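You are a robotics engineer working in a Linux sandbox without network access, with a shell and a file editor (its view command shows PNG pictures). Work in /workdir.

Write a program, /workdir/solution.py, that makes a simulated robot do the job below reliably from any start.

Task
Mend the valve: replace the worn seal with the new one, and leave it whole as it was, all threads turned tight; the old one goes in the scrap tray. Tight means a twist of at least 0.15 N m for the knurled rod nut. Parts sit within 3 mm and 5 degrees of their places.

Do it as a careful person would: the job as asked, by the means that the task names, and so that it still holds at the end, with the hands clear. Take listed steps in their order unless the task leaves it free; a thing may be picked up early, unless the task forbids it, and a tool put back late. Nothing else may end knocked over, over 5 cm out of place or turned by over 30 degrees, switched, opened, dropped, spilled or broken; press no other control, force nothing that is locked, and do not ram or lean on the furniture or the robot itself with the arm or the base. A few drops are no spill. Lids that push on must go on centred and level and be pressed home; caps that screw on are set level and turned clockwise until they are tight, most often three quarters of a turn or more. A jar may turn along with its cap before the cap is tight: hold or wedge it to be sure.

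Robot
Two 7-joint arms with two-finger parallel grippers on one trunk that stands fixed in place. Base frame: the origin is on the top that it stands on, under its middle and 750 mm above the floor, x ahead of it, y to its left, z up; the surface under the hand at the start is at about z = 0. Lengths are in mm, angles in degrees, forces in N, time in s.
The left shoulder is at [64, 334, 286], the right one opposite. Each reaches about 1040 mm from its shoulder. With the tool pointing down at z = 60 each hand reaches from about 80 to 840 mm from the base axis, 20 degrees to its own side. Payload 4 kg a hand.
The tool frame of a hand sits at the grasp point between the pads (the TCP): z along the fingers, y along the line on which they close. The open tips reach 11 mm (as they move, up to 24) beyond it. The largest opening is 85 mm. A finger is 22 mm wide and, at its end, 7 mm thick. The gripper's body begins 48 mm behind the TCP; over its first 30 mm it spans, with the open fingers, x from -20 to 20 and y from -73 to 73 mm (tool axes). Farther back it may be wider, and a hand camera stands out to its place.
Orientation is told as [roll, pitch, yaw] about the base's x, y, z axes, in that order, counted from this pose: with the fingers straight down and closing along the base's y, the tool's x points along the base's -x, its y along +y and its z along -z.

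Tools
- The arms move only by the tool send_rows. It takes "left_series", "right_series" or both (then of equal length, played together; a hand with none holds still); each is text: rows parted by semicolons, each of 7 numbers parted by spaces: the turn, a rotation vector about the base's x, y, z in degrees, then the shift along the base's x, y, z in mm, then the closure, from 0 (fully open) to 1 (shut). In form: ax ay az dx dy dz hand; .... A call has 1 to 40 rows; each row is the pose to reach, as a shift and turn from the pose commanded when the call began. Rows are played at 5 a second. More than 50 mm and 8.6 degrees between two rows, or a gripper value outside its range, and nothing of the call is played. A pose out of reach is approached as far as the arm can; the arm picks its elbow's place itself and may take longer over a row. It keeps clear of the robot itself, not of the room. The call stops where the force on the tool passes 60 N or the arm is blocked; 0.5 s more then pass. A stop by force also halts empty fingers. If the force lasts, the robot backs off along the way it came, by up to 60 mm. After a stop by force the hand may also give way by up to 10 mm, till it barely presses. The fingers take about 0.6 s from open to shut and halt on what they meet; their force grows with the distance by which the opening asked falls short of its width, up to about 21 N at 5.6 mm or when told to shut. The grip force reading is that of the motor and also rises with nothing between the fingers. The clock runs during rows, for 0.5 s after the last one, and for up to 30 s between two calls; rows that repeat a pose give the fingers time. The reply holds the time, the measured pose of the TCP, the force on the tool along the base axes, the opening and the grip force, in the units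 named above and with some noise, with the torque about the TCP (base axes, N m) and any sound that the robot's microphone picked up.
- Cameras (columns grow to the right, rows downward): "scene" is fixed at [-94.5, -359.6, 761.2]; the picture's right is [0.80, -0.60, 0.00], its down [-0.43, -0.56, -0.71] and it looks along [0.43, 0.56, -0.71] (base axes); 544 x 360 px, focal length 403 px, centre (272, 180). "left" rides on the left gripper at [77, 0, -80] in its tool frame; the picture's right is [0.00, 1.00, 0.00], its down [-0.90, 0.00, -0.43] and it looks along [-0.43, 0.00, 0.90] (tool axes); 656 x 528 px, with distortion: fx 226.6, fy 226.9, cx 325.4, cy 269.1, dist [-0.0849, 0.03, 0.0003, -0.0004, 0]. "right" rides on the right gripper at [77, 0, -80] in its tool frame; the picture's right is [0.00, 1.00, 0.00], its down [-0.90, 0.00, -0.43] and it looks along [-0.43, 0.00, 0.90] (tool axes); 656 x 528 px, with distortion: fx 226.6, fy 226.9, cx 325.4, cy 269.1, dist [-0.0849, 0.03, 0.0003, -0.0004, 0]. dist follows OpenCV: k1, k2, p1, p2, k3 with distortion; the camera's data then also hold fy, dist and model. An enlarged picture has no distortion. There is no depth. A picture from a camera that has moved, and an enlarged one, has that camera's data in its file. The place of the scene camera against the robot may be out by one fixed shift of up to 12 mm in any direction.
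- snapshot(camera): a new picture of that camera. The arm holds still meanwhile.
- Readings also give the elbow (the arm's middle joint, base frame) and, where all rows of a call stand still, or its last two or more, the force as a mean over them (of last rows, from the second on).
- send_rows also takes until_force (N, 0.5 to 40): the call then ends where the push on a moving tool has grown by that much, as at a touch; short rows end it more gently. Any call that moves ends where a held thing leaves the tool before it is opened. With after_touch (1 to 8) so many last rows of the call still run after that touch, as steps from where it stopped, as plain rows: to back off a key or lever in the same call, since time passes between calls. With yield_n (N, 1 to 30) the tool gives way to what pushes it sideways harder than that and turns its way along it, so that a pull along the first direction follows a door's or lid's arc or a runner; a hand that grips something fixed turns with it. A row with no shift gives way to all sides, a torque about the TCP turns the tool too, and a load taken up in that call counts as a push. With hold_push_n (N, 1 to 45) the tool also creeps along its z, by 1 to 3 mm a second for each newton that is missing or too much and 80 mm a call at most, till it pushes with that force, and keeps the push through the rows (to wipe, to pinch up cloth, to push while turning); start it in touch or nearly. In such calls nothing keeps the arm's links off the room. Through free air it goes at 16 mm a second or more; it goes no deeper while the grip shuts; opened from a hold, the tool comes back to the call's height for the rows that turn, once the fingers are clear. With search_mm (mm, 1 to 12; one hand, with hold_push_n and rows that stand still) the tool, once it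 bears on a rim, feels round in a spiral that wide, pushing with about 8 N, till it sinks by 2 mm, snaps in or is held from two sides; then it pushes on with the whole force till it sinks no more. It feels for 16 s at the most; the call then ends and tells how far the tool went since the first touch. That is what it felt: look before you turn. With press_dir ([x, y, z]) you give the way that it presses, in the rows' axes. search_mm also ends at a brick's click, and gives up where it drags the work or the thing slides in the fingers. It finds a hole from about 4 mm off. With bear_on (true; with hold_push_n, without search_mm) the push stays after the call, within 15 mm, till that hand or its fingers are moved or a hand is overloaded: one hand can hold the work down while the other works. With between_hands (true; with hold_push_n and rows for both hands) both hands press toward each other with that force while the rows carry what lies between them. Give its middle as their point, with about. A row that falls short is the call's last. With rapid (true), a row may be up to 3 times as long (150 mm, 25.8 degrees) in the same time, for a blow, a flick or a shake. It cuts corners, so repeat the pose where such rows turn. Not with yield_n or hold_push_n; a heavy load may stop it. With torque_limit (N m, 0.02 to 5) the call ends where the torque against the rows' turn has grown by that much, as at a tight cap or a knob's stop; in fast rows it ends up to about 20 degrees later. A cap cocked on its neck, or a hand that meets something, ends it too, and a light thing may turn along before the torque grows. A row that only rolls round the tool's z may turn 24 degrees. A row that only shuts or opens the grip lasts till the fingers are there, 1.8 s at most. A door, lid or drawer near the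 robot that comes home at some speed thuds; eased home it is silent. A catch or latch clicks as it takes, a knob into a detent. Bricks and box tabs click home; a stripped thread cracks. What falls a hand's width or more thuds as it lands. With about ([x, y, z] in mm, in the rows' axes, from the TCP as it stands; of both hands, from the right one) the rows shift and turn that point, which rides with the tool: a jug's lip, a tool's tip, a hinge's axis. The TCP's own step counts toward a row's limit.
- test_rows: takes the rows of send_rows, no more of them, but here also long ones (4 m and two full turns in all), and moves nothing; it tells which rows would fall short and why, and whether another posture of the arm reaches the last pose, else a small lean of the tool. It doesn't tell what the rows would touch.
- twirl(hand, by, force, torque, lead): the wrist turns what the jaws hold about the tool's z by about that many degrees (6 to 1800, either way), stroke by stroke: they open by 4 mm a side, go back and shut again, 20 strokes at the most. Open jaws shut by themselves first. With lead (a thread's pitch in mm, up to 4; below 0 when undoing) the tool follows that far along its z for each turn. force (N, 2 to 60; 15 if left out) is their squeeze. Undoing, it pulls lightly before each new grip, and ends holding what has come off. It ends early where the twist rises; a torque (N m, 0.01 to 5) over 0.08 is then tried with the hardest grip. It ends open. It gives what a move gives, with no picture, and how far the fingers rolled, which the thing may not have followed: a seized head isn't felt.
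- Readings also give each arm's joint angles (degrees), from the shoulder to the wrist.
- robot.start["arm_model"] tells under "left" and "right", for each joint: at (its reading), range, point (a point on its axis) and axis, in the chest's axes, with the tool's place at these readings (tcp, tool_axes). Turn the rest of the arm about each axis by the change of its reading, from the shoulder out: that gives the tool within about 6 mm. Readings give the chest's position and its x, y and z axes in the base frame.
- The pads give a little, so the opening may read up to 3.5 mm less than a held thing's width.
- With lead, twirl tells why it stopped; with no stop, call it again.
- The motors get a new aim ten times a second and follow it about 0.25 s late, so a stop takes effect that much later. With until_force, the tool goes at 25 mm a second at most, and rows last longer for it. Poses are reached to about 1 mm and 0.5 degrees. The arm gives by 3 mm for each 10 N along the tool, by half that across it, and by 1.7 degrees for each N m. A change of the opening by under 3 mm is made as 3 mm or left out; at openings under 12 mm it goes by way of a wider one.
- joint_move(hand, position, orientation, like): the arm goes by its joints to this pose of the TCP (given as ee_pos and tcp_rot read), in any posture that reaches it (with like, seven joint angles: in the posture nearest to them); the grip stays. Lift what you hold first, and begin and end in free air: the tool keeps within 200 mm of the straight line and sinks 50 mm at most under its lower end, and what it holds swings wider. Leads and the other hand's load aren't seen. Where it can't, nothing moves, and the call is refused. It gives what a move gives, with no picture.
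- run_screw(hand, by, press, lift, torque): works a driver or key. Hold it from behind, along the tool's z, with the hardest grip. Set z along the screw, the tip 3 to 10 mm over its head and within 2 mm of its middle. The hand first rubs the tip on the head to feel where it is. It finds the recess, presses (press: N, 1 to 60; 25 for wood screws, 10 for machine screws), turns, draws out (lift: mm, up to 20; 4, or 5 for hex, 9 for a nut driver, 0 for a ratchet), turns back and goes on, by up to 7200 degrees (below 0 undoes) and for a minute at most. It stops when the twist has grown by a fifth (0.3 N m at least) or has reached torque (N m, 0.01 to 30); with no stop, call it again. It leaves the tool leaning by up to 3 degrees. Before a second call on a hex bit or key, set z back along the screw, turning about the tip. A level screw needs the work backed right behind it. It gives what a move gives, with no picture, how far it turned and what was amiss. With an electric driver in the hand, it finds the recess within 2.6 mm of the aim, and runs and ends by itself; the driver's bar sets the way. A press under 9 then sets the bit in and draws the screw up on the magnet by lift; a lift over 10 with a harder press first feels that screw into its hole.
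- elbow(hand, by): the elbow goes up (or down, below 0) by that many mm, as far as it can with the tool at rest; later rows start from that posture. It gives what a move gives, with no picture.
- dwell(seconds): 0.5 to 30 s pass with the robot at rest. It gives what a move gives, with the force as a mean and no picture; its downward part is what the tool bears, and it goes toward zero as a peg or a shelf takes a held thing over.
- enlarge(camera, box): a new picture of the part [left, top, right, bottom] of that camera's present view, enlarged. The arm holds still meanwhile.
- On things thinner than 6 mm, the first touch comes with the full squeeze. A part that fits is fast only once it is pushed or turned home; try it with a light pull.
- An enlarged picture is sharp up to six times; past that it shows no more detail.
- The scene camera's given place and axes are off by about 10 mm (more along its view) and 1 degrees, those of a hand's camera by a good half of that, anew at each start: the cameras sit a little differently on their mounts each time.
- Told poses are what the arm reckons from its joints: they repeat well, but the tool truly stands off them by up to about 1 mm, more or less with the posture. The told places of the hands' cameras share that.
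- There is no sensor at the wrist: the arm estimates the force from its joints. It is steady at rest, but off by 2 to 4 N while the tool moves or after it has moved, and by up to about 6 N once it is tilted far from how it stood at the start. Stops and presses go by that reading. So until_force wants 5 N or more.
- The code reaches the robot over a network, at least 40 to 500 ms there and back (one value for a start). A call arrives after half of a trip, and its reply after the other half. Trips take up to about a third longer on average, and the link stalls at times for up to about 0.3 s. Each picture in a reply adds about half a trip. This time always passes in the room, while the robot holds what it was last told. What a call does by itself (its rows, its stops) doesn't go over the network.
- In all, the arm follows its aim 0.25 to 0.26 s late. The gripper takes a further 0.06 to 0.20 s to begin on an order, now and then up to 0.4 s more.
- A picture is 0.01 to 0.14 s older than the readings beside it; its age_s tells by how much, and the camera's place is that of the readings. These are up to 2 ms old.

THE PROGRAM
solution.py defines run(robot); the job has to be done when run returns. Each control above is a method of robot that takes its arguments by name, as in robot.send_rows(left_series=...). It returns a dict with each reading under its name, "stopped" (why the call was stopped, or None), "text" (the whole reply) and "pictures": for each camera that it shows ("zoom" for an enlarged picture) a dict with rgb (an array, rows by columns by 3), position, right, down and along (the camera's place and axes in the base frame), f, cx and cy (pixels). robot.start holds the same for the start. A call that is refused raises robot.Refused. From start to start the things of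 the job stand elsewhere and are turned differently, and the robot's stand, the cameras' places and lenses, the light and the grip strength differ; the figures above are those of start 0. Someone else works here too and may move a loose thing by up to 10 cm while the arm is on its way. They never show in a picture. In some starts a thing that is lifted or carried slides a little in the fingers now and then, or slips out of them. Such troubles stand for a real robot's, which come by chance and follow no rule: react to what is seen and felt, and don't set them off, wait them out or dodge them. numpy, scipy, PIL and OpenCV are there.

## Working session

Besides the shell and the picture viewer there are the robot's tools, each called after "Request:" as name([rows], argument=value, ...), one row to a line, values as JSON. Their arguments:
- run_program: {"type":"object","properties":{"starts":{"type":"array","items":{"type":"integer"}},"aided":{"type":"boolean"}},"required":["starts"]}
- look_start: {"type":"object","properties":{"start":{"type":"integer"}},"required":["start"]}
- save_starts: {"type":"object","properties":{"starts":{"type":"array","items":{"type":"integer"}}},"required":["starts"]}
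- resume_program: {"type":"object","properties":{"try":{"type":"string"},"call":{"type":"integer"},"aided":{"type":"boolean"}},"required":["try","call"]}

Start 0 reads:
time_s: 0.0
left_ee_pos: [477.4, 353.3, 335.8]
left_tcp_rot: [0.0, 0.0, -0.1]
left_wrist_force: [0.1, 0.1, 0.2]
left_torque: [-0.02, 0.01, 0.01]
left_gripper_width: 85.0
left_grip_force: 0.0
left_joint angles: [41.9, 22.9, 67.5, 85.4, -21.1, 85.7, -154.4]
left_elbow: [192.1, 224.0, 671.0]
right_ee_pos: [450.9, -91.5, 281.5]
right_tcp_rot: [0.1, 0.0, -0.2]
right_wrist_force: [0.0, 0.0, 0.0]
right_torque: [0.04, -0.12, 0.05]
right_gripper_width: 85.0
right_grip_force: 0.0
right_joint angles: [11.3, 24.7, -30.2, 83.4, 12.5, 75.2, 137.4]
right_elbow: [230.0, -302.0, 670.1]
chest position: [-0.1, -0.0, 285.8]
chest axes: [[1.0, -0.0004, 0.0], [0.0004, 1.0, 0.0], [0.0, 0.0, 1.0]]
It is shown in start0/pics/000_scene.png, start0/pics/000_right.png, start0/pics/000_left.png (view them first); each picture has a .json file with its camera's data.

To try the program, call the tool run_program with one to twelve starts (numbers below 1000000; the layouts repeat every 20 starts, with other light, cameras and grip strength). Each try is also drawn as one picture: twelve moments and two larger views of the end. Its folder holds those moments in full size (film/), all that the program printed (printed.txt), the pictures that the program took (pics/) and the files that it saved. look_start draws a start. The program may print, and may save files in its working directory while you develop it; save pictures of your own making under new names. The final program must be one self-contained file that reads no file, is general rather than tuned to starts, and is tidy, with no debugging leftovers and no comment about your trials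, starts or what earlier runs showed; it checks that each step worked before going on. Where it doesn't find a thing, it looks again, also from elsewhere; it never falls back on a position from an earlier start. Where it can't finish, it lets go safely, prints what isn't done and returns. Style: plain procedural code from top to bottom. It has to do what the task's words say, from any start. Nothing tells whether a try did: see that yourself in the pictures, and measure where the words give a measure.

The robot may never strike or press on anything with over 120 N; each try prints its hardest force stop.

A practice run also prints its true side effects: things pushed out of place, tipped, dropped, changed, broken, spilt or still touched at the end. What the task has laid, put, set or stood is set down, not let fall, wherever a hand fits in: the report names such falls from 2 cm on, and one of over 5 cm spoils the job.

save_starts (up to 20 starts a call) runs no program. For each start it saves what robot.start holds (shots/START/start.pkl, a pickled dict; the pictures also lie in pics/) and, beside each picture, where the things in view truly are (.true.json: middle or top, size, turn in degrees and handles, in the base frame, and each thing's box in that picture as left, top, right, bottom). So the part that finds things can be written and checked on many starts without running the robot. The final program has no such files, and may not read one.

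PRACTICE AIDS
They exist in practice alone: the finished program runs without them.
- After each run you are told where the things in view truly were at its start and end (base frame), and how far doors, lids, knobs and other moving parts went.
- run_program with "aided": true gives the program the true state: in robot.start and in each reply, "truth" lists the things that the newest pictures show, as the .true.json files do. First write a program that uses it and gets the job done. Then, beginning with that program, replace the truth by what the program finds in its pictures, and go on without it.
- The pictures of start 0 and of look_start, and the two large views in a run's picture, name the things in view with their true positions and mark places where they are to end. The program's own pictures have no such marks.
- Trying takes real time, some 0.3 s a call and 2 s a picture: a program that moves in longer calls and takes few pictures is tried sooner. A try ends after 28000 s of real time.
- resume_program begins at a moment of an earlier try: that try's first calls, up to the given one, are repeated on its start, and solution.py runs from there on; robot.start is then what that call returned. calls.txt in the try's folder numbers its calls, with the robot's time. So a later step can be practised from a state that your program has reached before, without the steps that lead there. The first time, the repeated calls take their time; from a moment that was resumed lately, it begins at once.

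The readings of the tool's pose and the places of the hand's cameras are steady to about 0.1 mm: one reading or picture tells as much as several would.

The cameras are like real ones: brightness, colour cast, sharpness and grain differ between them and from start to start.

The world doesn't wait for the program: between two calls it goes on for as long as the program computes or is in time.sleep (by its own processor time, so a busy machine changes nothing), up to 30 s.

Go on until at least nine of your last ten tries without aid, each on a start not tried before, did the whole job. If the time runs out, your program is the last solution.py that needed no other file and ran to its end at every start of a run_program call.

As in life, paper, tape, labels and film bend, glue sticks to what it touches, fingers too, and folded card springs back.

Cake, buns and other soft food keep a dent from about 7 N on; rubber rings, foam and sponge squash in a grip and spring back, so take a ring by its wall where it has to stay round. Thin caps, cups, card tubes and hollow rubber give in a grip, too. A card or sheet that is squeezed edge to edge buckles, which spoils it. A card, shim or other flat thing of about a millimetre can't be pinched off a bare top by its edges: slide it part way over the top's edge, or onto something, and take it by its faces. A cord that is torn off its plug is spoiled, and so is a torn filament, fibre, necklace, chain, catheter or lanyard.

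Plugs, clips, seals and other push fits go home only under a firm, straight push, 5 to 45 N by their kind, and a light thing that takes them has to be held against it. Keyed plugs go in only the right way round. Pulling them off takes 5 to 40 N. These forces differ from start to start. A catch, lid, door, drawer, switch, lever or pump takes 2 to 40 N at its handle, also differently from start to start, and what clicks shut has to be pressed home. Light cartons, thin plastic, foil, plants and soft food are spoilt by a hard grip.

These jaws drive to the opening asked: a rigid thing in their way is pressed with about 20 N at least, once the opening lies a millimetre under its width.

```bash
cd /workdir; ls -laR . | head -50; cat start0/pics/*.json
```

```text
.:
total 16
drwxr-xr-x  4 agent agent 4096 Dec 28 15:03 .
drwxr-xr-x 22 root  root  4096 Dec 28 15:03 ..
drwxr-xr-x  2 agent agent 4096 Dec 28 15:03 pics
drwxr-xr-x  3 agent agent 4096 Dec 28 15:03 start0

./pics:
total 8
drwxr-xr-x 2 agent agent 4096 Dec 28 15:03 .
drwxr-xr-x 4 agent agent 4096 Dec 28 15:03 ..

./start0:
total 12
drwxr-xr-x 3 agent agent 4096 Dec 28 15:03 .
drwxr-xr-x 4 agent agent 4096 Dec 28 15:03 ..
drwxr-xr-x 2 agent agent 4096 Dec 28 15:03 pics

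./start0/pics:
total 1364
drwxr-xr-x 2 agent agent   4096 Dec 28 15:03 .
drwxr-xr-x 3 agent agent   4096 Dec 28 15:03 ..
-rw-r--r-- 1 agent agent    267 Jan  1  1970 000_left.json
-rw-r--r-- 1 agent agent 508402 Jan  1  1970 000_left.png
-rw-r--r-- 1 agent agent    267 Jan  1  1970 000_right.json
-rw-r--r-- 1 agent agent 536528 Jan  1  1970 000_right.png
-rw-r--r-- 1 agent agent    193 Jan  1  1970 000_scene.json
-rw-r--r-- 1 agent agent 323618 Jan  1  1970 000_scene.png
{"position": [400.0, 353.1, 415.6], "right": [0.0018, 1.0, 0.0], "down": [0.9023, -0.0016, 0.4313], "along": [0.4313, -0.0008, -0.9023], "f": 226.6, "cx": 325.4, "cy": 269.1, "fy": 226.9, "dist": [-0.0849, 0.03, 0.0003, -0.0004, 0], "model": "radial", "age_s": 0.024}{"position": [374.8, -92.7, 362.1], "right": [0.003, 1.0, 0.002], "down": [0.9019, -0.0036, 0.4318], "along": [0.4318, 0.0004, -0.9019], "f": 226.6, "cx": 325.4, "cy": 269.1, "fy": 226.9, "dist": [-0.0849, 0.03, 0.0003, -0.0004, 0], "model": "radial", "age_s": 0.035}{"position": [-94.5, -359.6, 761.2], "right": [0.7971, -0.6038, 0.0], "down": [-0.428, -0.565, -0.7055], "along": [0.426, 0.5623, -0.7088], "f": 402.9, "cx": 272.0, "cy": 180.0, "age_s": 0.116}
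```

View /workdir/start0/pics/000_scene.png

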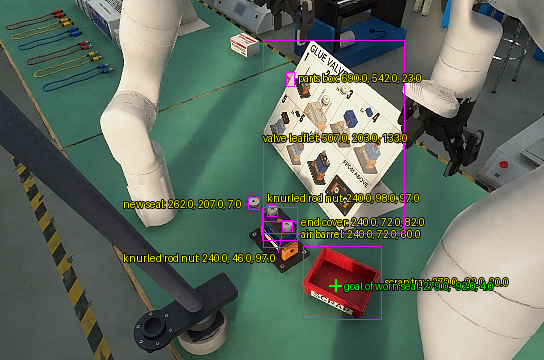

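View /workdir/start0/pics/000_right.png

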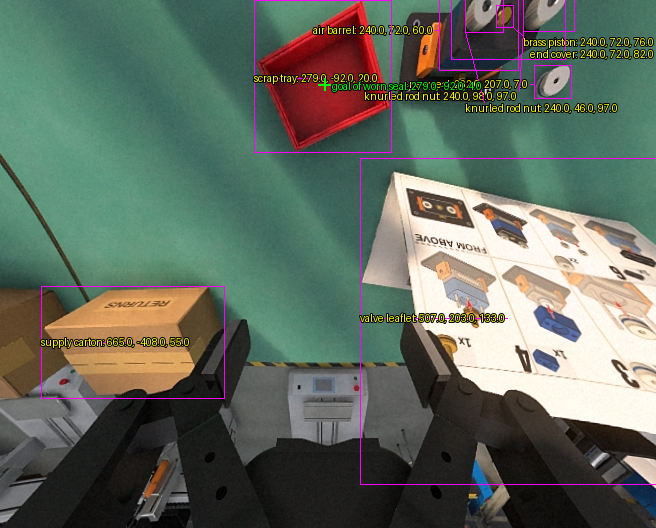

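View /workdir/start0/pics/000_left.png

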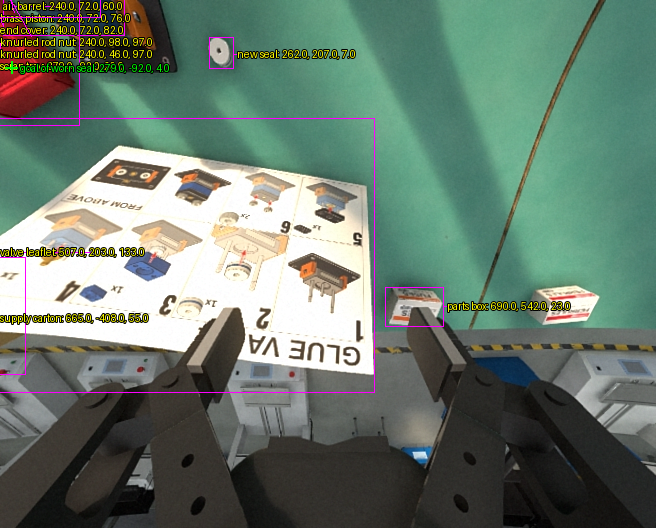

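Request:
save_starts(starts=[0,1,2,3,4,5,6,7,8,9,10,11,12,13,14,15,16,17,18,19])

```text
shots/0: start.pkl, pics/000_scene.true.json, pics/000_right.true.json, pics/000_left.true.json
shots/1: start.pkl, pics/000_scene.true.json, pics/000_right.true.json, pics/000_left.true.json
shots/2: start.pkl, pics/000_scene.true.json, pics/000_right.true.json, pics/000_left.true.json
shots/3: start.pkl, pics/000_scene.true.json, pics/000_right.true.json, pics/000_left.true.json
shots/4: start.pkl, pics/000_scene.true.json, pics/000_right.true.json, pics/000_left.true.json
shots/5: start.pkl, pics/000_scene.true.json, pics/000_right.true.json, pics/000_left.true.json
shots/6: start.pkl, pics/000_scene.true.json, pics/000_right.true.json, pics/000_left.true.json
shots/7: start.pkl, pics/000_scene.true.json, pics/000_right.true.json, pics/000_left.true.json
shots/8: start.pkl, pics/000_scene.true.json, pics/000_right.true.json, pics/000_left.true.json
shots/9: start.pkl, pics/000_scene.true.json, pics/000_right.true.json, pics/000_left.true.json
shots/10: start.pkl, pics/000_scene.true.json, pics/000_right.true.json, pics/000_left.true.json
shots/11: start.pkl, pics/000_scene.true.json, pics/000_right.true.json, pics/000_left.true.json
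shots/12: start.pkl, pics/000_scene.true.json, pics/000_right.true.json, pics/000_left.true.json
shots/13: start.pkl, pics/000_scene.true.json, pics/000_right.true.json, pics/000_left.true.json
shots/14: start.pkl, pics/000_scene.true.json, pics/000_right.true.json, pics/000_left.true.json
shots/15: start.pkl, pics/000_scene.true.json, pics/000_right.true.json, pics/000_left.true.json
shots/16: start.pkl, pics/000_scene.true.json, pics/000_right.true.json, pics/000_left.true.json
shots/17: start.pkl, pics/000_scene.true.json, pics/000_right.true.json, pics/000_left.true.json
shots/18: start.pkl, pics/000_scene.true.json, pics/000_right.true.json, pics/000_left.true.json
shots/19: start.pkl, pics/000_scene.true.json, pics/000_right.true.json, pics/000_left.true.json
```

```bash
cd /workdir; ls -R shots | head -30; cat shots/0/pics/*.true.json; nproc; free -g; python3 -c "import cv2,scipy,numpy;print(cv2.__version__,scipy.__version__,numpy.__version__)"; pip list 2>/dev/null
```

```text
shots:
0
1
10
11
12
13
14
15
16
17
18
19
2
3
4
5
6
7
8
9

shots/0:
pics
start.pkl

shots/0/pics:
000_left.json
000_left.png
000_left.true.json
{"time_s": 0.0, "things": [{"name": "new seal", "centre": [262.0, 207.0, 7.0], "size": [28.0, 28.0, 14.0], "yaw": 9.0, "tilt": 0, "foot_top_z": [0.0, 14.0], "box": [209, 37, 233, 68]}, {"name": "air barrel", "centre": [240.0, 72.0, 60.0], "size": [70.0, 44.0, 28.0], "yaw": -90.0, "tilt": 0, "foot_top_z": [46.0, 74.0], "box": [3, -82, 124, 35]}, {"name": "brass piston", "centre": [240.0, 72.0, 76.0], "size": [30.0, 30.0, 29.0], "yaw": -90.0, "tilt": 0, "foot_top_z": [61.0, 90.0], "box": [0, -67, 29, -34]}, {"name": "end cover", "centre": [240.0, 72.0, 82.0], "size": [70.0, 44.0, 16.0], "yaw": -90.0, "tilt": 0, "foot_top_z": [74.0, 90.0], "box": [-95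, -143, 100, 17]}, {"name": "knurled rod nut", "centre": [240.0, 98.0, 97.0], "size": [22.0, 22.0, 14.0], "yaw": -90.0, "tilt": 0, "foot_top_z": [90.0, 104.0], "box": [-5, -100, 67, -19]}, {"name": "knurled rod nut", "centre": [240.0, 46.0, 97.0], "size": [22.0, 22.0, 14.0], "yaw": -90.0, "tilt": 0, "foot_top_z": [90.0, 104.0], "box": [-115, -142, -8, -38]}, {"name": "scrap tray", "top": [279.0, -92.0, 4.0], "size": [112.0, 86.0], "yaw": -66.0}, {"name": "valve leaflet", "centre": [507.0, 203.0, 133.0], "size": [420.0, 193.0, 265.0], "yaw": -100.0, "tilt": 0, "foot_top_z": [0.0, 265.0], "box": [-181, 118, 374, 392]}, {"name": "scrap tray", "centre": [279.0, -92.0, 20.0], "size": [122.0, 96.0, 40.0], "yaw": -66.0, "tilt": 0, "foot_top_z": [0.0, 40.0], "box": [-326, -198, 79, 125]}, {"name": "parts box", "centre": [690.0, 542.0, 23.0], "size": [96.0, 64.0, 46.0], "yaw": -97.0, "tilt": 0, "foot_top_z": [0.0, 46.0], "box": [385, 287, 443, 326]}, {"name": "supply carton", "centre": [665.0, -408.0, 55.0], "size": [210.0, 160.0, 110.0], "yaw": -87.0, "tilt": 0, "foot_top_z": [0.0, 110.0], "box": [-170, 257, 25, 374]}]}{"time_s": 0.0, "things": [{"name": "new seal", "centre": [262.0, 207.0, 7.0], "size": [28.0, 28.0, 14.0], "yaw": 9.0, "tilt": 0, "foot_top_z": [0.0, 14.0], "box": [534, 65, 571, 98]}, {"name": "air barrel", "centre": [240.0, 72.0, 60.0], "size": [70.0, 44.0, 28.0], "yaw": -90.0, "tilt": 0, "foot_top_z": [46.0, 74.0], "box": [439, -7, 518, 70]}, {"name": "brass piston", "centre": [240.0, 72.0, 76.0], "size": [30.0, 30.0, 29.0], "yaw": -90.0, "tilt": 0, "foot_top_z": [61.0, 90.0], "box": [496, 5, 513, 27]}, {"name": "end cover", "centre": [240.0, 72.0, 82.0], "size": [70.0, 44.0, 16.0], "yaw": -90.0, "tilt": 0, "foot_top_z": [74.0, 90.0], "box": [451, -37, 565, 59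]}, {"name": "knurled rod nut", "centre": [240.0, 98.0, 97.0], "size": [22.0, 22.0, 14.0], "yaw": -90.0, "tilt": 0, "foot_top_z": [90.0, 104.0], "box": [523, -28, 574, 31]}, {"name": "knurled rod nut", "centre": [240.0, 46.0, 97.0], "size": [22.0, 22.0, 14.0], "yaw": -90.0, "tilt": 0, "foot_top_z": [90.0, 104.0], "box": [465, -18, 503, 32]}, {"name": "scrap tray", "top": [279.0, -92.0, 4.0], "size": [112.0, 86.0], "yaw": -66.0}, {"name": "valve leaflet", "centre": [507.0, 203.0, 133.0], "size": [420.0, 193.0, 265.0], "yaw": -100.0, "tilt": 0, "foot_top_z": [0.0, 265.0], "box": [360, 158, 851, 484]}, {"name": "scrap tray", "centre": [279.0, -92.0, 20.0], "size": [122.0, 96.0, 40.0], "yaw": -66.0, "tilt": 0, "foot_top_z": [0.0, 40.0], "box": [254, 0, 391, 152]}, {"name": "parts box", "centre": [690.0, 542.0, 23.0], "size": [96.0, 64.0, 46.0], "yaw": -97.0, "tilt": 0, "foot_top_z": [0.0, 46.0]}, {"name": "supply carton", "centre": [665.0, -408.0, 55.0], "size": [210.0, 160.0, 110.0], "yaw": -87.0, "tilt": 0, "foot_top_z": [0.0, 110.0], "box": [41, 286, 224, 398]}]}{"time_s": 0.0, "things": [{"name": "new seal", "centre": [262.0, 207.0, 7.0], "size": [28.0, 28.0, 14.0], "yaw": 9.0, "tilt": 0, "foot_top_z": [0.0, 14.0], "box": [248, 197, 259, 209]}, {"name": "air barrel", "centre": [240.0, 72.0, 60.0], "size": [70.0, 44.0, 28.0], "yaw": -90.0, "tilt": 0, "foot_top_z": [46.0, 74.0], "box": [263, 221, 297, 247]}, {"name": "brass piston", "centre": [240.0, 72.0, 76.0], "size": [30.0, 30.0, 29.0], "yaw": -90.0, "tilt": 0, "foot_top_z": [61.0, 90.0]}, {"name": "end cover", "centre": [240.0, 72.0, 82.0], "size": [70.0, 44.0, 16.0], "yaw": -90.0, "tilt": 0, "foot_top_z": [74.0, 90.0], "box": [262, 207, 297, 240]}, {"name": "knurled rod nut", "centre": [240.0, 98.0, 97.0], "size": [22.0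, 22.0, 14.0], "yaw": -90.0, "tilt": 0, "foot_top_z": [90.0, 104.0], "box": [267, 205, 277, 216]}, {"name": "knurled rod nut", "centre": [240.0, 46.0, 97.0], "size": [22.0, 22.0, 14.0], "yaw": -90.0, "tilt": 0, "foot_top_z": [90.0, 104.0], "box": [282, 220, 292, 231]}, {"name": "scrap tray", "top": [279.0, -92.0, 4.0], "size": [112.0, 86.0], "yaw": -66.0}, {"name": "valve leaflet", "centre": [507.0, 203.0, 133.0], "size": [420.0, 193.0, 265.0], "yaw": -100.0, "tilt": 0, "foot_top_z": [0.0, 265.0], "box": [263, 40, 404, 233]}, {"name": "scrap tray", "centre": [279.0, -92.0, 20.0], "size": [122.0, 96.0, 40.0], "yaw": -66.0, "tilt": 0, "foot_top_z": [0.0, 40.0], "box": [303, 246, 381, 319]}, {"name": "parts box", "centre": [690.0, 542.0, 23.0], "size": [96.0, 64.0, 46.0], "yaw": -97.0, "tilt": 0, "foot_top_z": [0.0, 46.0], "box": [286, 72, 294, 86]}, {"name": "supply carton", "centre": [665.0, -408.0, 55.0], "size": [210.0, 160.0, 110.0], "yaw": -87.0, "tilt": 0, "foot_top_z": [0.0, 110.0]}]}2
               total        used        free      shared  buff/cache   available
Mem:               3           0           3           0           0           3
Swap:              0           0           0
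4.12.0 1.16.1 2.3.5
```

```bash
cd /workdir; cat > tr.py <<'E'
import json,glob,sys
for s in range(20):
    d={}
    for f in glob.glob(f'shots/{s}/pics/*.true.json'):
        for t in json.load(open(f))['things']:
            if 'centre' in t: d[(t['name'],tuple(t['centre']))]=t
    print('---',s)
    for k,t in sorted(d.items()): print('  ',k[0],t['centre'],t['size'],t['yaw'],t['tilt'])
E
python3 tr.py
```

```text
--- 0
   air barrel [240.0, 72.0, 60.0] [70.0, 44.0, 28.0] -90.0 0
   brass piston [240.0, 72.0, 76.0] [30.0, 30.0, 29.0] -90.0 0
   end cover [240.0, 72.0, 82.0] [70.0, 44.0, 16.0] -90.0 0
   knurled rod nut [240.0, 46.0, 97.0] [22.0, 22.0, 14.0] -90.0 0
   knurled rod nut [240.0, 98.0, 97.0] [22.0, 22.0, 14.0] -90.0 0
   new seal [262.0, 207.0, 7.0] [28.0, 28.0, 14.0] 9.0 0
   parts box [690.0, 542.0, 23.0] [96.0, 64.0, 46.0] -97.0 0
   scrap tray [279.0, -92.0, 20.0] [122.0, 96.0, 40.0] -66.0 0
   supply carton [665.0, -408.0, 55.0] [210.0, 160.0, 110.0] -87.0 0
   valve leaflet [507.0, 203.0, 133.0] [420.0, 193.0, 265.0] -100.0 0
--- 1
   air barrel [240.0, 72.0, 60.0] [70.0, 44.0, 28.0] -90.0 0
   brass piston [240.0, 72.0, 76.0] [30.0, 30.0, 29.0] -90.0 0
   end cover [240.0, 72.0, 82.0] [70.0, 44.0, 16.0] -90.0 0
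   knurled rod nut [240.0, 46.0, 97.0] [22.0, 22.0, 14.0] -90.0 0
   knurled rod nut [240.0, 98.0, 97.0] [22.0, 22.0, 14.0] -90.0 0
   new seal [148.0, 147.0, 7.0] [28.0, 28.0, 14.0] -136.0 0
   parts box [690.0, 542.0, 23.0] [96.0, 64.0, 46.0] -97.0 0
   scrap tray [240.0, -118.0, 20.0] [122.0, 96.0, 40.0] -69.0 0
   valve leaflet [443.0, -46.0, 133.0] [420.0, 193.0, 265.0] -91.0 0
--- 2
   air barrel [380.0, 13.0, 60.0] [70.0, 44.0, 28.0] 45.0 0
   brass piston [380.0, 13.0, 76.0] [30.0, 30.0, 29.0] 45.0 0
   end cover [380.0, 13.0, 82.0] [70.0, 44.0, 16.0] 45.0 0
   knurled rod nut [362.0, -6.0, 97.0] [22.0, 22.0, 14.0] 45.0 0
   knurled rod nut [399.0, 31.0, 97.0] [22.0, 22.0, 14.0] 45.0 0
   new seal [230.0, -244.0, 7.0] [28.0, 28.0, 14.0] -143.0 0
   scrap tray [581.0, 204.0, 20.0] [122.0, 96.0, 40.0] 45.0 0
   valve leaflet [252.0, 208.0, 133.0] [420.0, 193.0, 265.0] 43.0 0
--- 3
   air barrel [190.0, 72.0, 60.0] [70.0, 44.0, 28.0] -90.0 0
   brass piston [190.0, 72.0, 76.0] [30.0, 30.0, 29.0] -90.0 0
   end cover [190.0, 72.0, 82.0] [70.0, 44.0, 16.0] -90.0 0
   knurled rod nut [190.0, 46.0, 97.0] [22.0, 22.0, 14.0] -90.0 0
   knurled rod nut [190.0, 98.0, 97.0] [22.0, 22.0, 14.0] -90.0 0
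   new seal [75.0, 95.0, 7.0] [28.0, 28.0, 14.0] -88.0 0
   scrap tray [182.0, -119.0, 20.0] [122.0, 96.0, 40.0] -89.0 0
   valve leaflet [463.0, -19.0, 133.0] [420.0, 193.0, 265.0] -91.0 0
--- 4
   air barrel [240.0, 22.0, 60.0] [70.0, 44.0, 28.0] -90.0 0
   brass piston [240.0, 22.0, 76.0] [30.0, 30.0, 29.0] -90.0 0
   end cover [240.0, 22.0, 82.0] [70.0, 44.0, 16.0] -90.0 0
   knurled rod nut [240.0, -4.0, 97.0] [22.0, 22.0, 14.0] -90.0 0
   knurled rod nut [240.0, 48.0, 97.0] [22.0, 22.0, 14.0] -90.0 0
   new seal [402.0, 235.0, 7.0] [28.0, 28.0, 14.0] 11.0 0
   valve leaflet [576.0, -1.0, 133.0] [420.0, 193.0, 265.0] -82.0 0
--- 5
   air barrel [240.0, 122.0, 60.0] [70.0, 44.0, 28.0] -90.0 0
   brass piston [240.0, 122.0, 76.0] [30.0, 30.0, 29.0] -90.0 0
   end cover [240.0, 122.0, 82.0] [70.0, 44.0, 16.0] -90.0 0
   knurled rod nut [240.0, 96.0, 97.0] [22.0, 22.0, 14.0] -90.0 0
   knurled rod nut [240.0, 148.0, 97.0] [22.0, 22.0, 14.0] -90.0 0
   new seal [183.0, -4.0, 7.0] [28.0, 28.0, 14.0] 74.0 0
   scrap tray [310.0, -143.0, 20.0] [122.0, 96.0, 40.0] -85.0 0
   valve leaflet [572.0, 174.0, 133.0] [420.0, 193.0, 265.0] -95.0 0
--- 6
   air barrel [240.0, 122.0, 60.0] [70.0, 44.0, 28.0] -90.0 0
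   brass piston [240.0, 122.0, 76.0] [30.0, 30.0, 29.0] -90.0 0
   end cover [240.0, 122.0, 82.0] [70.0, 44.0, 16.0] -90.0 0
   knurled rod nut [240.0, 96.0, 97.0] [22.0, 22.0, 14.0] -90.0 0
   knurled rod nut [240.0, 148.0, 97.0] [22.0, 22.0, 14.0] -90.0 0
   new seal [73.0, 76.0, 7.0] [28.0, 28.0, 14.0] 145.0 0
   scrap tray [310.0, -95.0, 20.0] [122.0, 96.0, 40.0] -59.0 0
   valve leaflet [568.0, 54.0, 133.0] [420.0, 193.0, 265.0] -107.0 0
--- 7
   air barrel [190.0, 72.0, 60.0] [70.0, 44.0, 28.0] -90.0 0
   brass piston [190.0, 72.0, 76.0] [30.0, 30.0, 29.0] -90.0 0
   end cover [190.0, 72.0, 82.0] [70.0, 44.0, 16.0] -90.0 0
   knurled rod nut [190.0, 46.0, 97.0] [22.0, 22.0, 14.0] -90.0 0
   knurled rod nut [190.0, 98.0, 97.0] [22.0, 22.0, 14.0] -90.0 0
   new seal [275.0, 146.0, 7.0] [28.0, 28.0, 14.0] 147.0 0
   scrap tray [285.0, -161.0, 20.0] [122.0, 96.0, 40.0] -74.0 0
   valve leaflet [485.0, -18.0, 133.0] [420.0, 193.0, 265.0] -84.0 0
--- 8
   air barrel [240.0, -28.0, 60.0] [70.0, 44.0, 28.0] -90.0 0
   brass piston [240.0, -28.0, 76.0] [30.0, 30.0, 29.0] -90.0 0
   end cover [240.0, -28.0, 82.0] [70.0, 44.0, 16.0] -90.0 0
   knurled rod nut [240.0, -54.0, 97.0] [22.0, 22.0, 14.0] -90.0 0
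   knurled rod nut [240.0, -2.0, 97.0] [22.0, 22.0, 14.0] -90.0 0
   new seal [303.0, -128.0, 7.0] [28.0, 28.0, 14.0] -178.0 0
   scrap tray [267.0, -295.0, 20.0] [122.0, 96.0, 40.0] -106.0 0
   supply carton [665.0, -508.0, 55.0] [210.0, 160.0, 110.0] -87.0 0
   valve leaflet [509.0, -17.0, 133.0] [420.0, 193.0, 265.0] -111.0 0
--- 9
   air barrel [190.0, 72.0, 60.0] [70.0, 44.0, 28.0] -90.0 0
   brass piston [190.0, 72.0, 76.0] [30.0, 30.0, 29.0] -90.0 0
   end cover [190.0, 72.0, 82.0] [70.0, 44.0, 16.0] -90.0 0
   knurled rod nut [190.0, 46.0, 97.0] [22.0, 22.0, 14.0] -90.0 0
   knurled rod nut [190.0, 98.0, 97.0] [22.0, 22.0, 14.0] -90.0 0
   new seal [127.0, 179.0, 7.0] [28.0, 28.0, 14.0] 139.0 0
   scrap tray [261.0, -170.0, 20.0] [122.0, 96.0, 40.0] -72.0 0
   valve leaflet [505.0, -33.0, 133.0] [420.0, 193.0, 265.0] -98.0 0
--- 10
   air barrel [240.0, 122.0, 60.0] [70.0, 44.0, 28.0] -90.0 0
   brass piston [240.0, 122.0, 76.0] [30.0, 30.0, 29.0] -90.0 0
   end cover [240.0, 122.0, 82.0] [70.0, 44.0, 16.0] -90.0 0
   knurled rod nut [240.0, 96.0, 97.0] [22.0, 22.0, 14.0] -90.0 0
   knurled rod nut [240.0, 148.0, 97.0] [22.0, 22.0, 14.0] -90.0 0
   new seal [121.0, 141.0, 7.0] [28.0, 28.0, 14.0] 54.0 0
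   parts box [690.0, 592.0, 23.0] [96.0, 64.0, 46.0] -97.0 0
   scrap tray [151.0, -54.0, 20.0] [122.0, 96.0, 40.0] -76.0 0
   valve leaflet [447.0, 83.0, 133.0] [420.0, 193.0, 265.0] -91.0 0
--- 11
   air barrel [240.0, 72.0, 60.0] [70.0, 44.0, 28.0] -90.0 0
   brass piston [240.0, 72.0, 76.0] [30.0, 30.0, 29.0] -90.0 0
   end cover [240.0, 72.0, 82.0] [70.0, 44.0, 16.0] -90.0 0
   knurled rod nut [240.0, 46.0, 97.0] [22.0, 22.0, 14.0] -90.0 0
   knurled rod nut [240.0, 98.0, 97.0] [22.0, 22.0, 14.0] -90.0 0
   new seal [273.0, 212.0, 7.0] [28.0, 28.0, 14.0] -11.0 0
   parts box [690.0, 542.0, 23.0] [96.0, 64.0, 46.0] -97.0 0
   scrap tray [175.0, -152.0, 20.0] [122.0, 96.0, 40.0] -129.0 0
   valve leaflet [486.0, 68.0, 133.0] [420.0, 193.0, 265.0] -99.0 0
--- 12
   air barrel [240.0, 22.0, 60.0] [70.0, 44.0, 28.0] -90.0 0
   brass piston [240.0, 22.0, 76.0] [30.0, 30.0, 29.0] -90.0 0
   end cover [240.0, 22.0, 82.0] [70.0, 44.0, 16.0] -90.0 0
   knurled rod nut [240.0, -4.0, 97.0] [22.0, 22.0, 14.0] -90.0 0
   knurled rod nut [240.0, 48.0, 97.0] [22.0, 22.0, 14.0] -90.0 0
   new seal [230.0, 177.0, 7.0] [28.0, 28.0, 14.0] -143.0 0
   parts box [690.0, 492.0, 23.0] [96.0, 64.0, 46.0] -97.0 0
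   scrap tray [301.0, -184.0, 20.0] [122.0, 96.0, 40.0] -58.0 0
   valve leaflet [563.0, 91.0, 133.0] [420.0, 193.0, 265.0] -77.0 0
--- 13
   air barrel [240.0, -28.0, 60.0] [70.0, 44.0, 28.0] -90.0 0
   brass piston [240.0, -28.0, 76.0] [30.0, 30.0, 29.0] -90.0 0
   end cover [240.0, -28.0, 82.0] [70.0, 44.0, 16.0] -90.0 0
   knurled rod nut [240.0, -54.0, 97.0] [22.0, 22.0, 14.0] -90.0 0
   knurled rod nut [240.0, -2.0, 97.0] [22.0, 22.0, 14.0] -90.0 0
   new seal [243.0, 100.0, 7.0] [28.0, 28.0, 14.0] 80.0 0
   scrap tray [292.0, -220.0, 20.0] [122.0, 96.0, 40.0] -64.0 0
   supply carton [665.0, -508.0, 55.0] [210.0, 160.0, 110.0] -87.0 0
   valve leaflet [506.0, 96.0, 133.0] [420.0, 193.0, 265.0] -84.0 0
--- 14
   air barrel [190.0, -28.0, 60.0] [70.0, 44.0, 28.0] -90.0 0
   brass piston [190.0, -28.0, 76.0] [30.0, 30.0, 29.0] -90.0 0
   end cover [190.0, -28.0, 82.0] [70.0, 44.0, 16.0] -90.0 0
   knurled rod nut [190.0, -54.0, 97.0] [22.0, 22.0, 14.0] -90.0 0
   knurled rod nut [190.0, -2.0, 97.0] [22.0, 22.0, 14.0] -90.0 0
   new seal [154.0, 181.0, 7.0] [28.0, 28.0, 14.0] -77.0 0
   scrap tray [245.0, -183.0, 20.0] [122.0, 96.0, 40.0] -87.0 0
   valve leaflet [481.0, 36.0, 133.0] [420.0, 193.0, 265.0] -75.0 0
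--- 15
   air barrel [190.0, -28.0, 60.0] [70.0, 44.0, 28.0] -90.0 0
   brass piston [190.0, -28.0, 76.0] [30.0, 30.0, 29.0] -90.0 0
   end cover [190.0, -28.0, 82.0] [70.0, 44.0, 16.0] -90.0 0
   knurled rod nut [190.0, -54.0, 97.0] [22.0, 22.0, 14.0] -90.0 0
   knurled rod nut [190.0, -2.0, 97.0] [22.0, 22.0, 14.0] -90.0 0
   new seal [189.0, 223.0, 7.0] [28.0, 28.0, 14.0] 176.0 0
   scrap tray [240.0, -190.0, 20.0] [122.0, 96.0, 40.0] -79.0 0
   valve leaflet [481.0, -100.0, 133.0] [420.0, 193.0, 265.0] -97.0 0
--- 16
   air barrel [190.0, -28.0, 60.0] [70.0, 44.0, 28.0] -90.0 0
   brass piston [190.0, -28.0, 76.0] [30.0, 30.0, 29.0] -90.0 0
   end cover [190.0, -28.0, 82.0] [70.0, 44.0, 16.0] -90.0 0
   knurled rod nut [190.0, -54.0, 97.0] [22.0, 22.0, 14.0] -90.0 0
   knurled rod nut [190.0, -2.0, 97.0] [22.0, 22.0, 14.0] -90.0 0
   new seal [172.0, 222.0, 7.0] [28.0, 28.0, 14.0] -122.0 0
   parts box [640.0, 442.0, 23.0] [96.0, 64.0, 46.0] -97.0 0
   scrap tray [182.0, -188.0, 20.0] [122.0, 96.0, 40.0] -70.0 0
   valve leaflet [446.0, -68.0, 133.0] [420.0, 193.0, 265.0] -101.0 0
--- 17
   air barrel [240.0, 122.0, 60.0] [70.0, 44.0, 28.0] -90.0 0
   brass piston [240.0, 122.0, 76.0] [30.0, 30.0, 29.0] -90.0 0
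   end cover [240.0, 122.0, 82.0] [70.0, 44.0, 16.0] -90.0 0
   knurled rod nut [240.0, 96.0, 97.0] [22.0, 22.0, 14.0] -90.0 0
   knurled rod nut [240.0, 148.0, 97.0] [22.0, 22.0, 14.0] -90.0 0
   new seal [349.0, 35.0, 7.0] [28.0, 28.0, 14.0] 163.0 0
   scrap tray [214.0, -103.0, 20.0] [122.0, 96.0, 40.0] -58.0 0
   valve leaflet [509.0, -8.0, 133.0] [420.0, 193.0, 265.0] -98.0 0
--- 18
   air barrel [190.0, 72.0, 60.0] [70.0, 44.0, 28.0] -90.0 0
   brass piston [190.0, 72.0, 76.0] [30.0, 30.0, 29.0] -90.0 0
   end cover [190.0, 72.0, 82.0] [70.0, 44.0, 16.0] -90.0 0
   knurled rod nut [190.0, 46.0, 97.0] [22.0, 22.0, 14.0] -90.0 0
   knurled rod nut [190.0, 98.0, 97.0] [22.0, 22.0, 14.0] -90.0 0
   new seal [261.0, 161.0, 7.0] [28.0, 28.0, 14.0] -147.0 0
   scrap tray [174.0, -206.0, 20.0] [122.0, 96.0, 40.0] -57.0 0
   supply carton [615.0, -408.0, 55.0] [210.0, 160.0, 110.0] -87.0 0
   valve leaflet [493.0, -42.0, 133.0] [420.0, 193.0, 265.0] -69.0 0
--- 19
   air barrel [240.0, -28.0, 60.0] [70.0, 44.0, 28.0] -90.0 0
   brass piston [240.0, -28.0, 76.0] [30.0, 30.0, 29.0] -90.0 0
   end cover [240.0, -28.0, 82.0] [70.0, 44.0, 16.0] -90.0 0
   knurled rod nut [240.0, -54.0, 97.0] [22.0, 22.0, 14.0] -90.0 0
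   knurled rod nut [240.0, -2.0, 97.0] [22.0, 22.0, 14.0] -90.0 0
   new seal [304.0, 84.0, 7.0] [28.0, 28.0, 14.0] 4.0 0
   scrap tray [291.0, -174.0, 20.0] [122.0, 96.0, 40.0] -91.0 0
   valve leaflet [569.0, -84.0, 133.0] [420.0, 193.0, 265.0] -92.0 0
```

```bash
cd /workdir; python3 -c "
import pickle
d=pickle.load(open('shots/0/start.pkl','rb'))
for k,v in d.items():
    if k!='pictures': print(k,repr(v))
for k,v in d['pictures'].items(): print(k,{a:(b if a!='rgb' else b.shape) for a,b in v.items()})
for s in range(20):
    d=pickle.load(open(f'shots/{s}/start.pkl','rb'))
    p=d['pictures']['scene']
    print(s,d['left_ee_pos'],d['left_tcp_rot'],d['right_ee_pos'],d['right_tcp_rot'],p['position'],p['along'],p['f'],p['rgb'].shape,d['pictures']['left']['f'],d['pictures']['left']['rgb'].shape,d['chest position'])
"
python3 -c "
from PIL import Image
for k in range(2):
    W=Image.new('RGB',(544*3,360*4))
    for i in range(12):
        s=k*12+i
        if s<20: W.paste(Image.open(f'shots/{s}/pics/000_scene.png'),(544*(i%3),360*(i//3)))
    W.save(f'/tmp/sc{k}.png')
"
```

```text
stopped None
text 'time_s: 0.0\nleft_ee_pos: [477.4, 353.3, 335.8]\nleft_tcp_rot: [0.0, 0.0, -0.1]\nleft_wrist_force: [0.1, 0.1, 0.2]\nleft_torque: [-0.02, 0.01, 0.01]\nleft_gripper_width: 85.0\nleft_grip_force: 0.0\nleft_joint angles: [41.9, 22.9, 67.5, 85.4, -21.1, 85.7, -154.4]\nleft_elbow: [192.1, 224.0, 671.0]\nright_ee_pos: [450.9, -91.5, 281.5]\nright_tcp_rot: [0.1, 0.0, -0.2]\nright_wrist_force: [0.0, 0.0, 0.0]\nright_torque: [0.04, -0.12, 0.05]\nright_gripper_width: 85.0\nright_grip_force: 0.0\nright_joint angles: [11.3, 24.7, -30.2, 83.4, 12.5, 75.2, 137.4]\nright_elbow: [230.0, -302.0, 670.1]\nchest position: [-0.1, -0.0, 285.8]\nchest axes: [[1.0, -0.0004, 0.0], [0.0004, 1.0, 0.0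], [0.0, 0.0, 1.0]]'
time_s 0.0
left_ee_pos [477.4, 353.3, 335.8]
left_tcp_rot [0.0, 0.0, -0.1]
left_wrist_force [0.1, 0.1, 0.2]
left_torque [-0.02, 0.01, 0.01]
left_gripper_width 85.0
left_grip_force 0.0
left_joint angles [41.9, 22.9, 67.5, 85.4, -21.1, 85.7, -154.4]
left_elbow [192.1, 224.0, 671.0]
right_ee_pos [450.9, -91.5, 281.5]
right_tcp_rot [0.1, 0.0, -0.2]
right_wrist_force [0.0, 0.0, 0.0]
right_torque [0.04, -0.12, 0.05]
right_gripper_width 85.0
right_grip_force 0.0
right_joint angles [11.3, 24.7, -30.2, 83.4, 12.5, 75.2, 137.4]
right_elbow [230.0, -302.0, 670.1]
chest position [-0.1, -0.0, 285.8]
chest axes [[1.0, -0.0004, 0.0], [0.0004, 1.0, 0.0], [0.0, 0.0, 1.0]]
arm_model {'left': {'at': [41.88, 22.85, 67.49, 85.43, -21.13, 85.71, -154.39], 'range': [[-175.0, 175.0], [-126.0, 126.0], [-175.0, 175.0], [2.0, 145.0], [-175.0, 175.0], [-117.0, 117.0], [-175.0, 175.0]], 'point': [[60.0, 330.0, -128.3], [63.6, 334.0, 0.0], [128.7, 284.2, 193.9], [191.9, 224.2, 385.5], [381.8, 308.4, 367.6], [477.2, 353.9, 359.7], [477.3, 353.6, 192.2]], 'axis': [[0.0, 0.0, -1.0], [0.6676, 0.7445, 0.0], [0.2892, -0.2593, 0.9215], [-0.3782, 0.8534, 0.3588], [0.8996, 0.4302, -0.0749], [-0.4314, 0.9021, -0.0008], [0.0003, -0.0007, -1.0]], 'slides': [False, False, False, False, False, False, False], 'tcp': [477.4, 353.5, 50.2], 'tool_axes': [[-1.0, 0.001, -0.0003], [0.001, 1.0, -0.0007], [0.0003, -0.0007, -1.0]]}, 'right': {'at': [11.35, 24.67, -30.23, 83.38, 12.52, 75.22, 137.4], 'range': [[-175.0, 175.0], [-126.0, 126.0], [-175.0, 175.0], [2.0, 145.0], [-175.0, 175.0], [-117.0, 117.0], [-175.0, 175.0]], 'point': [[60.0, -330.0, -128.3], [61.1, -335.3, 0.0], [148.4, -324.2, 191.2], [230.6, -302.1, 383.7], [375.3, -161.2, 332.2], [450.8, -91.8, 305.4], [450.8, -91.5, 137.9]], 'axis':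 [[0.0, 0.0, 1.0], [-0.1967, 0.9805, 0.0], [-0.4093, -0.0821, -0.9087], [-0.6186, 0.7571, 0.2102], [-0.7134, -0.6533, 0.2536], [-0.6752, 0.7376, 0.0005], [-0.0008, -0.0014, 1.0]], 'slides': [False, False, False, False, False, False, False], 'tcp': [450.9, -91.3, -4.1], 'tool_axes': [[-1.0, 0.0023, -0.0008], [0.0023, 1.0, 0.0014], [0.0008, 0.0014, -1.0]]}}
scene {'position': array([ -94.5, -359.6,  761.2]), 'right': array([ 0.7971, -0.6038,  0.    ]), 'down': array([-0.428 , -0.565 , -0.7055]), 'along': array([ 0.426 ,  0.5623, -0.7088]), 'f': 402.9, 'cx': 272.0, 'cy': 180.0, 'age_s': 0.116, 'rgb': (360, 544, 3)}
right {'position': array([374.8, -92.7, 362.1]), 'right': array([0.003, 1.   , 0.002]), 'down': array([ 0.9019, -0.0036,  0.4318]), 'along': array([ 4.318e-01,  4.000e-04, -9.019e-01]), 'f': 226.6, 'cx': 325.4, 'cy': 269.1, 'fy': 226.9, 'dist': array([-0.0849,  0.03  ,  0.0003, -0.0004,  0.    ]), 'model': 'radial', 'age_s': 0.035, 'rgb': (528, 656, 3)}
left {'position': array([400. , 353.1, 415.6]), 'right': array([0.0018, 1.    , 0.    ]), 'down': array([ 0.9023, -0.0016,  0.4313]), 'along': array([ 4.313e-01, -8.000e-04, -9.023e-01]), 'f': 226.6, 'cx': 325.4, 'cy': 269.1, 'fy': 226.9, 'dist': array([-0.0849,  0.03  ,  0.0003, -0.0004,  0.    ]), 'model': 'radial', 'age_s': 0.024, 'rgb': (528, 656, 3)}
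0 [477.4, 353.3, 335.8] [0.0, 0.0, -0.1] [450.9, -91.5, 281.5] [0.1, 0.0, -0.2] [ -94.5 -359.6  761.2] [ 0.426   0.5623 -0.7088] 402.9 (360, 544, 3) 226.6 (528, 656, 3) [-0.1, -0.0, 285.8]
1 [507.6, 420.3, 337.6] [0.0, 0.0, 0.0] [371.9, -54.1, 312.3] [0.0, 0.0, 0.1] [-328.7 -390.1  680.1] [ 0.6177  0.5466 -0.5654] 452.8 (360, 544, 3) 226.6 (528, 656, 3) [-0.1, 0.0, 285.9]
2 [432.3, 156.6, 306.7] [0.0, 0.0, 0.0] [333.5, -174.0, 367.8] [0.0, 0.0, 0.0] [1130.1  150.4  616.4] [-0.7856 -0.2365 -0.5718] 424.0 (360, 544, 3) 226.6 (528, 656, 3) [-0.1, -0.2, 285.9]
3 [373.7, 268.3, 371.7] [0.0, -0.1, 0.0] [366.6, -83.2, 332.7] [0.0, 0.0, 0.0] [-297.3 -407.1  750.1] [ 0.5255  0.56   -0.6405] 452.3 (360, 544, 3) 226.6 (528, 656, 3) [0.0, -0.3, 285.6]
4 [415.3, 197.7, 388.0] [-0.1, 0.0, 0.0] [437.8, -140.4, 355.0] [0.0, 0.0, 0.0] [ 125.6 -682.2  645.9] [ 0.0692  0.824  -0.5623] 450.1 (360, 544, 3) 226.6 (528, 656, 3) [-0.1, 0.1, 285.9]
5 [361.6, 283.6, 387.9] [0.3, 0.0, 0.0] [363.3, -97.7, 339.6] [0.0, 0.0, 0.0] [-273.  -432.4  676. ] [ 0.5991  0.5878 -0.5437] 494.5 (360, 544, 3) 226.6 (528, 656, 3) [-0.1, 0.0, 285.7]
6 [437.8, 322.6, 376.8] [0.0, -0.1, 0.0] [376.2, -1.8, 292.6] [0.0, 0.0, 0.0] [-299.2 -406.9  674.4] [ 0.5346  0.6377 -0.5546] 465.1 (360, 544, 3) 226.6 (528, 656, 3) [0.1, 0.1, 286.0]
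7 [388.2, 247.2, 316.8] [0.0, -0.1, 0.0] [372.7, -49.0, 306.1] [0.0, 0.0, 0.0] [-243.3 -688.7  963.7] [ 0.4368  0.6317 -0.6404] 494.5 (360, 544, 3) 226.6 (528, 656, 3) [-0.1, 0.1, 285.8]
8 [457.9, 49.5, 390.5] [-0.1, -0.2, -0.1] [400.7, -424.3, 318.5] [0.0, 0.0, -0.1] [ -70.5  622.7 1049.7] [ 0.3205 -0.6348 -0.7031] 494.5 (360, 544, 3) 226.6 (528, 656, 3) [0.1, -0.1, 285.8]
9 [385.8, 249.4, 297.9] [0.0, 0.1, -0.1] [458.9, -21.7, 362.1] [-0.1, 0.0, 0.1] [-129.4  451.8  774.2] [ 0.3892 -0.5263 -0.756 ] 416.4 (360, 544, 3) 226.6 (528, 656, 3) [-0.0, -0.2, 285.8]
10 [415.2, 469.4, 324.2] [0.0, 0.0, -0.2] [372.7, 48.1, 260.0] [0.0, 0.1, -0.1] [ -62.6 -304.   862.7] [ 0.2583  0.5484 -0.7953] 368.0 (360, 544, 3) 226.6 (528, 656, 3) [0.1, 0.1, 285.9]
11 [440.9, 318.2, 291.7] [-0.2, -0.1, 0.1] [367.8, -77.2, 373.2] [0.0, 0.0, 0.0] [-200.9 -472.7  682.5] [ 0.4552  0.6071 -0.6513] 413.8 (360, 544, 3) 226.6 (528, 656, 3) [-0.0, -0.1, 285.9]
12 [496.2, 219.5, 296.7] [0.0, 0.1, 0.0] [364.6, -91.0, 341.3] [0.0, -0.1, 0.0] [-104.5  346.7  803.3] [ 0.4564 -0.4235 -0.7825] 494.5 (360, 544, 3) 226.6 (528, 656, 3) [0.1, -0.0, 285.8]
13 [367.5, 80.3, 368.7] [-0.1, 0.0, -0.1] [445.6, -311.1, 318.4] [0.0, -0.1, -0.1] [-237.5 -768.3  959. ] [ 0.3631  0.6382 -0.6788] 494.5 (360, 544, 3) 226.6 (528, 656, 3) [-0.1, -0.1, 285.8]
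14 [433.9, 152.4, 359.0] [0.0, 0.0, 0.0] [408.8, -210.5, 343.5] [0.1, -0.1, -0.1] [-504.9  575.9  869.6] [ 0.5912 -0.5447 -0.5947] 494.5 (360, 544, 3) 226.6 (528, 656, 3) [-0.1, -0.0, 285.8]
15 [353.7, 128.0, 378.8] [0.0, 0.0, 0.0] [428.5, -168.2, 355.7] [-0.1, 0.0, 0.0] [-135.2 -354.7  817.7] [ 0.4648  0.4465 -0.7646] 478.6 (360, 544, 3) 226.6 (528, 656, 3) [-0.1, 0.2, 285.8]
16 [497.0, 218.7, 280.5] [0.0, 0.0, 0.0] [428.2, -168.1, 309.3] [0.0, -0.1, 0.0] [-434.5 -520.9 1015.2] [ 0.5171  0.485  -0.7052] 494.5 (360, 544, 3) 226.6 (528, 656, 3) [0.0, -0.1, 286.0]
17 [441.1, 317.6, 301.9] [0.0, 0.0, 0.0] [373.0, -48.9, 303.6] [0.0, 0.0, 0.0] [-470.1 -557.   854.4] [ 0.5865  0.5455 -0.5987] 494.5 (360, 544, 3) 226.6 (528, 656, 3) [0.1, -0.0, 285.8]
18 [324.9, 189.4, 389.6] [0.0, 0.0, 0.0] [445.0, -118.4, 306.2] [0.0, -0.1, -0.1] [-220.3  194.4  819.6] [ 0.5378 -0.3577 -0.7635] 475.3 (360, 544, 3) 226.6 (528, 656, 3) [0.0, -0.1, 285.8]
19 [368.9, 71.7, 328.5] [0.0, 0.0, 0.0] [379.3, -259.9, 351.6] [0.0, 0.0, 0.0] [-172.3  432.9  569.1] [ 0.564  -0.67   -0.4827] 494.5 (360, 544, 3) 226.6 (528, 656, 3) [-0.0, 0.2, 285.7]
```

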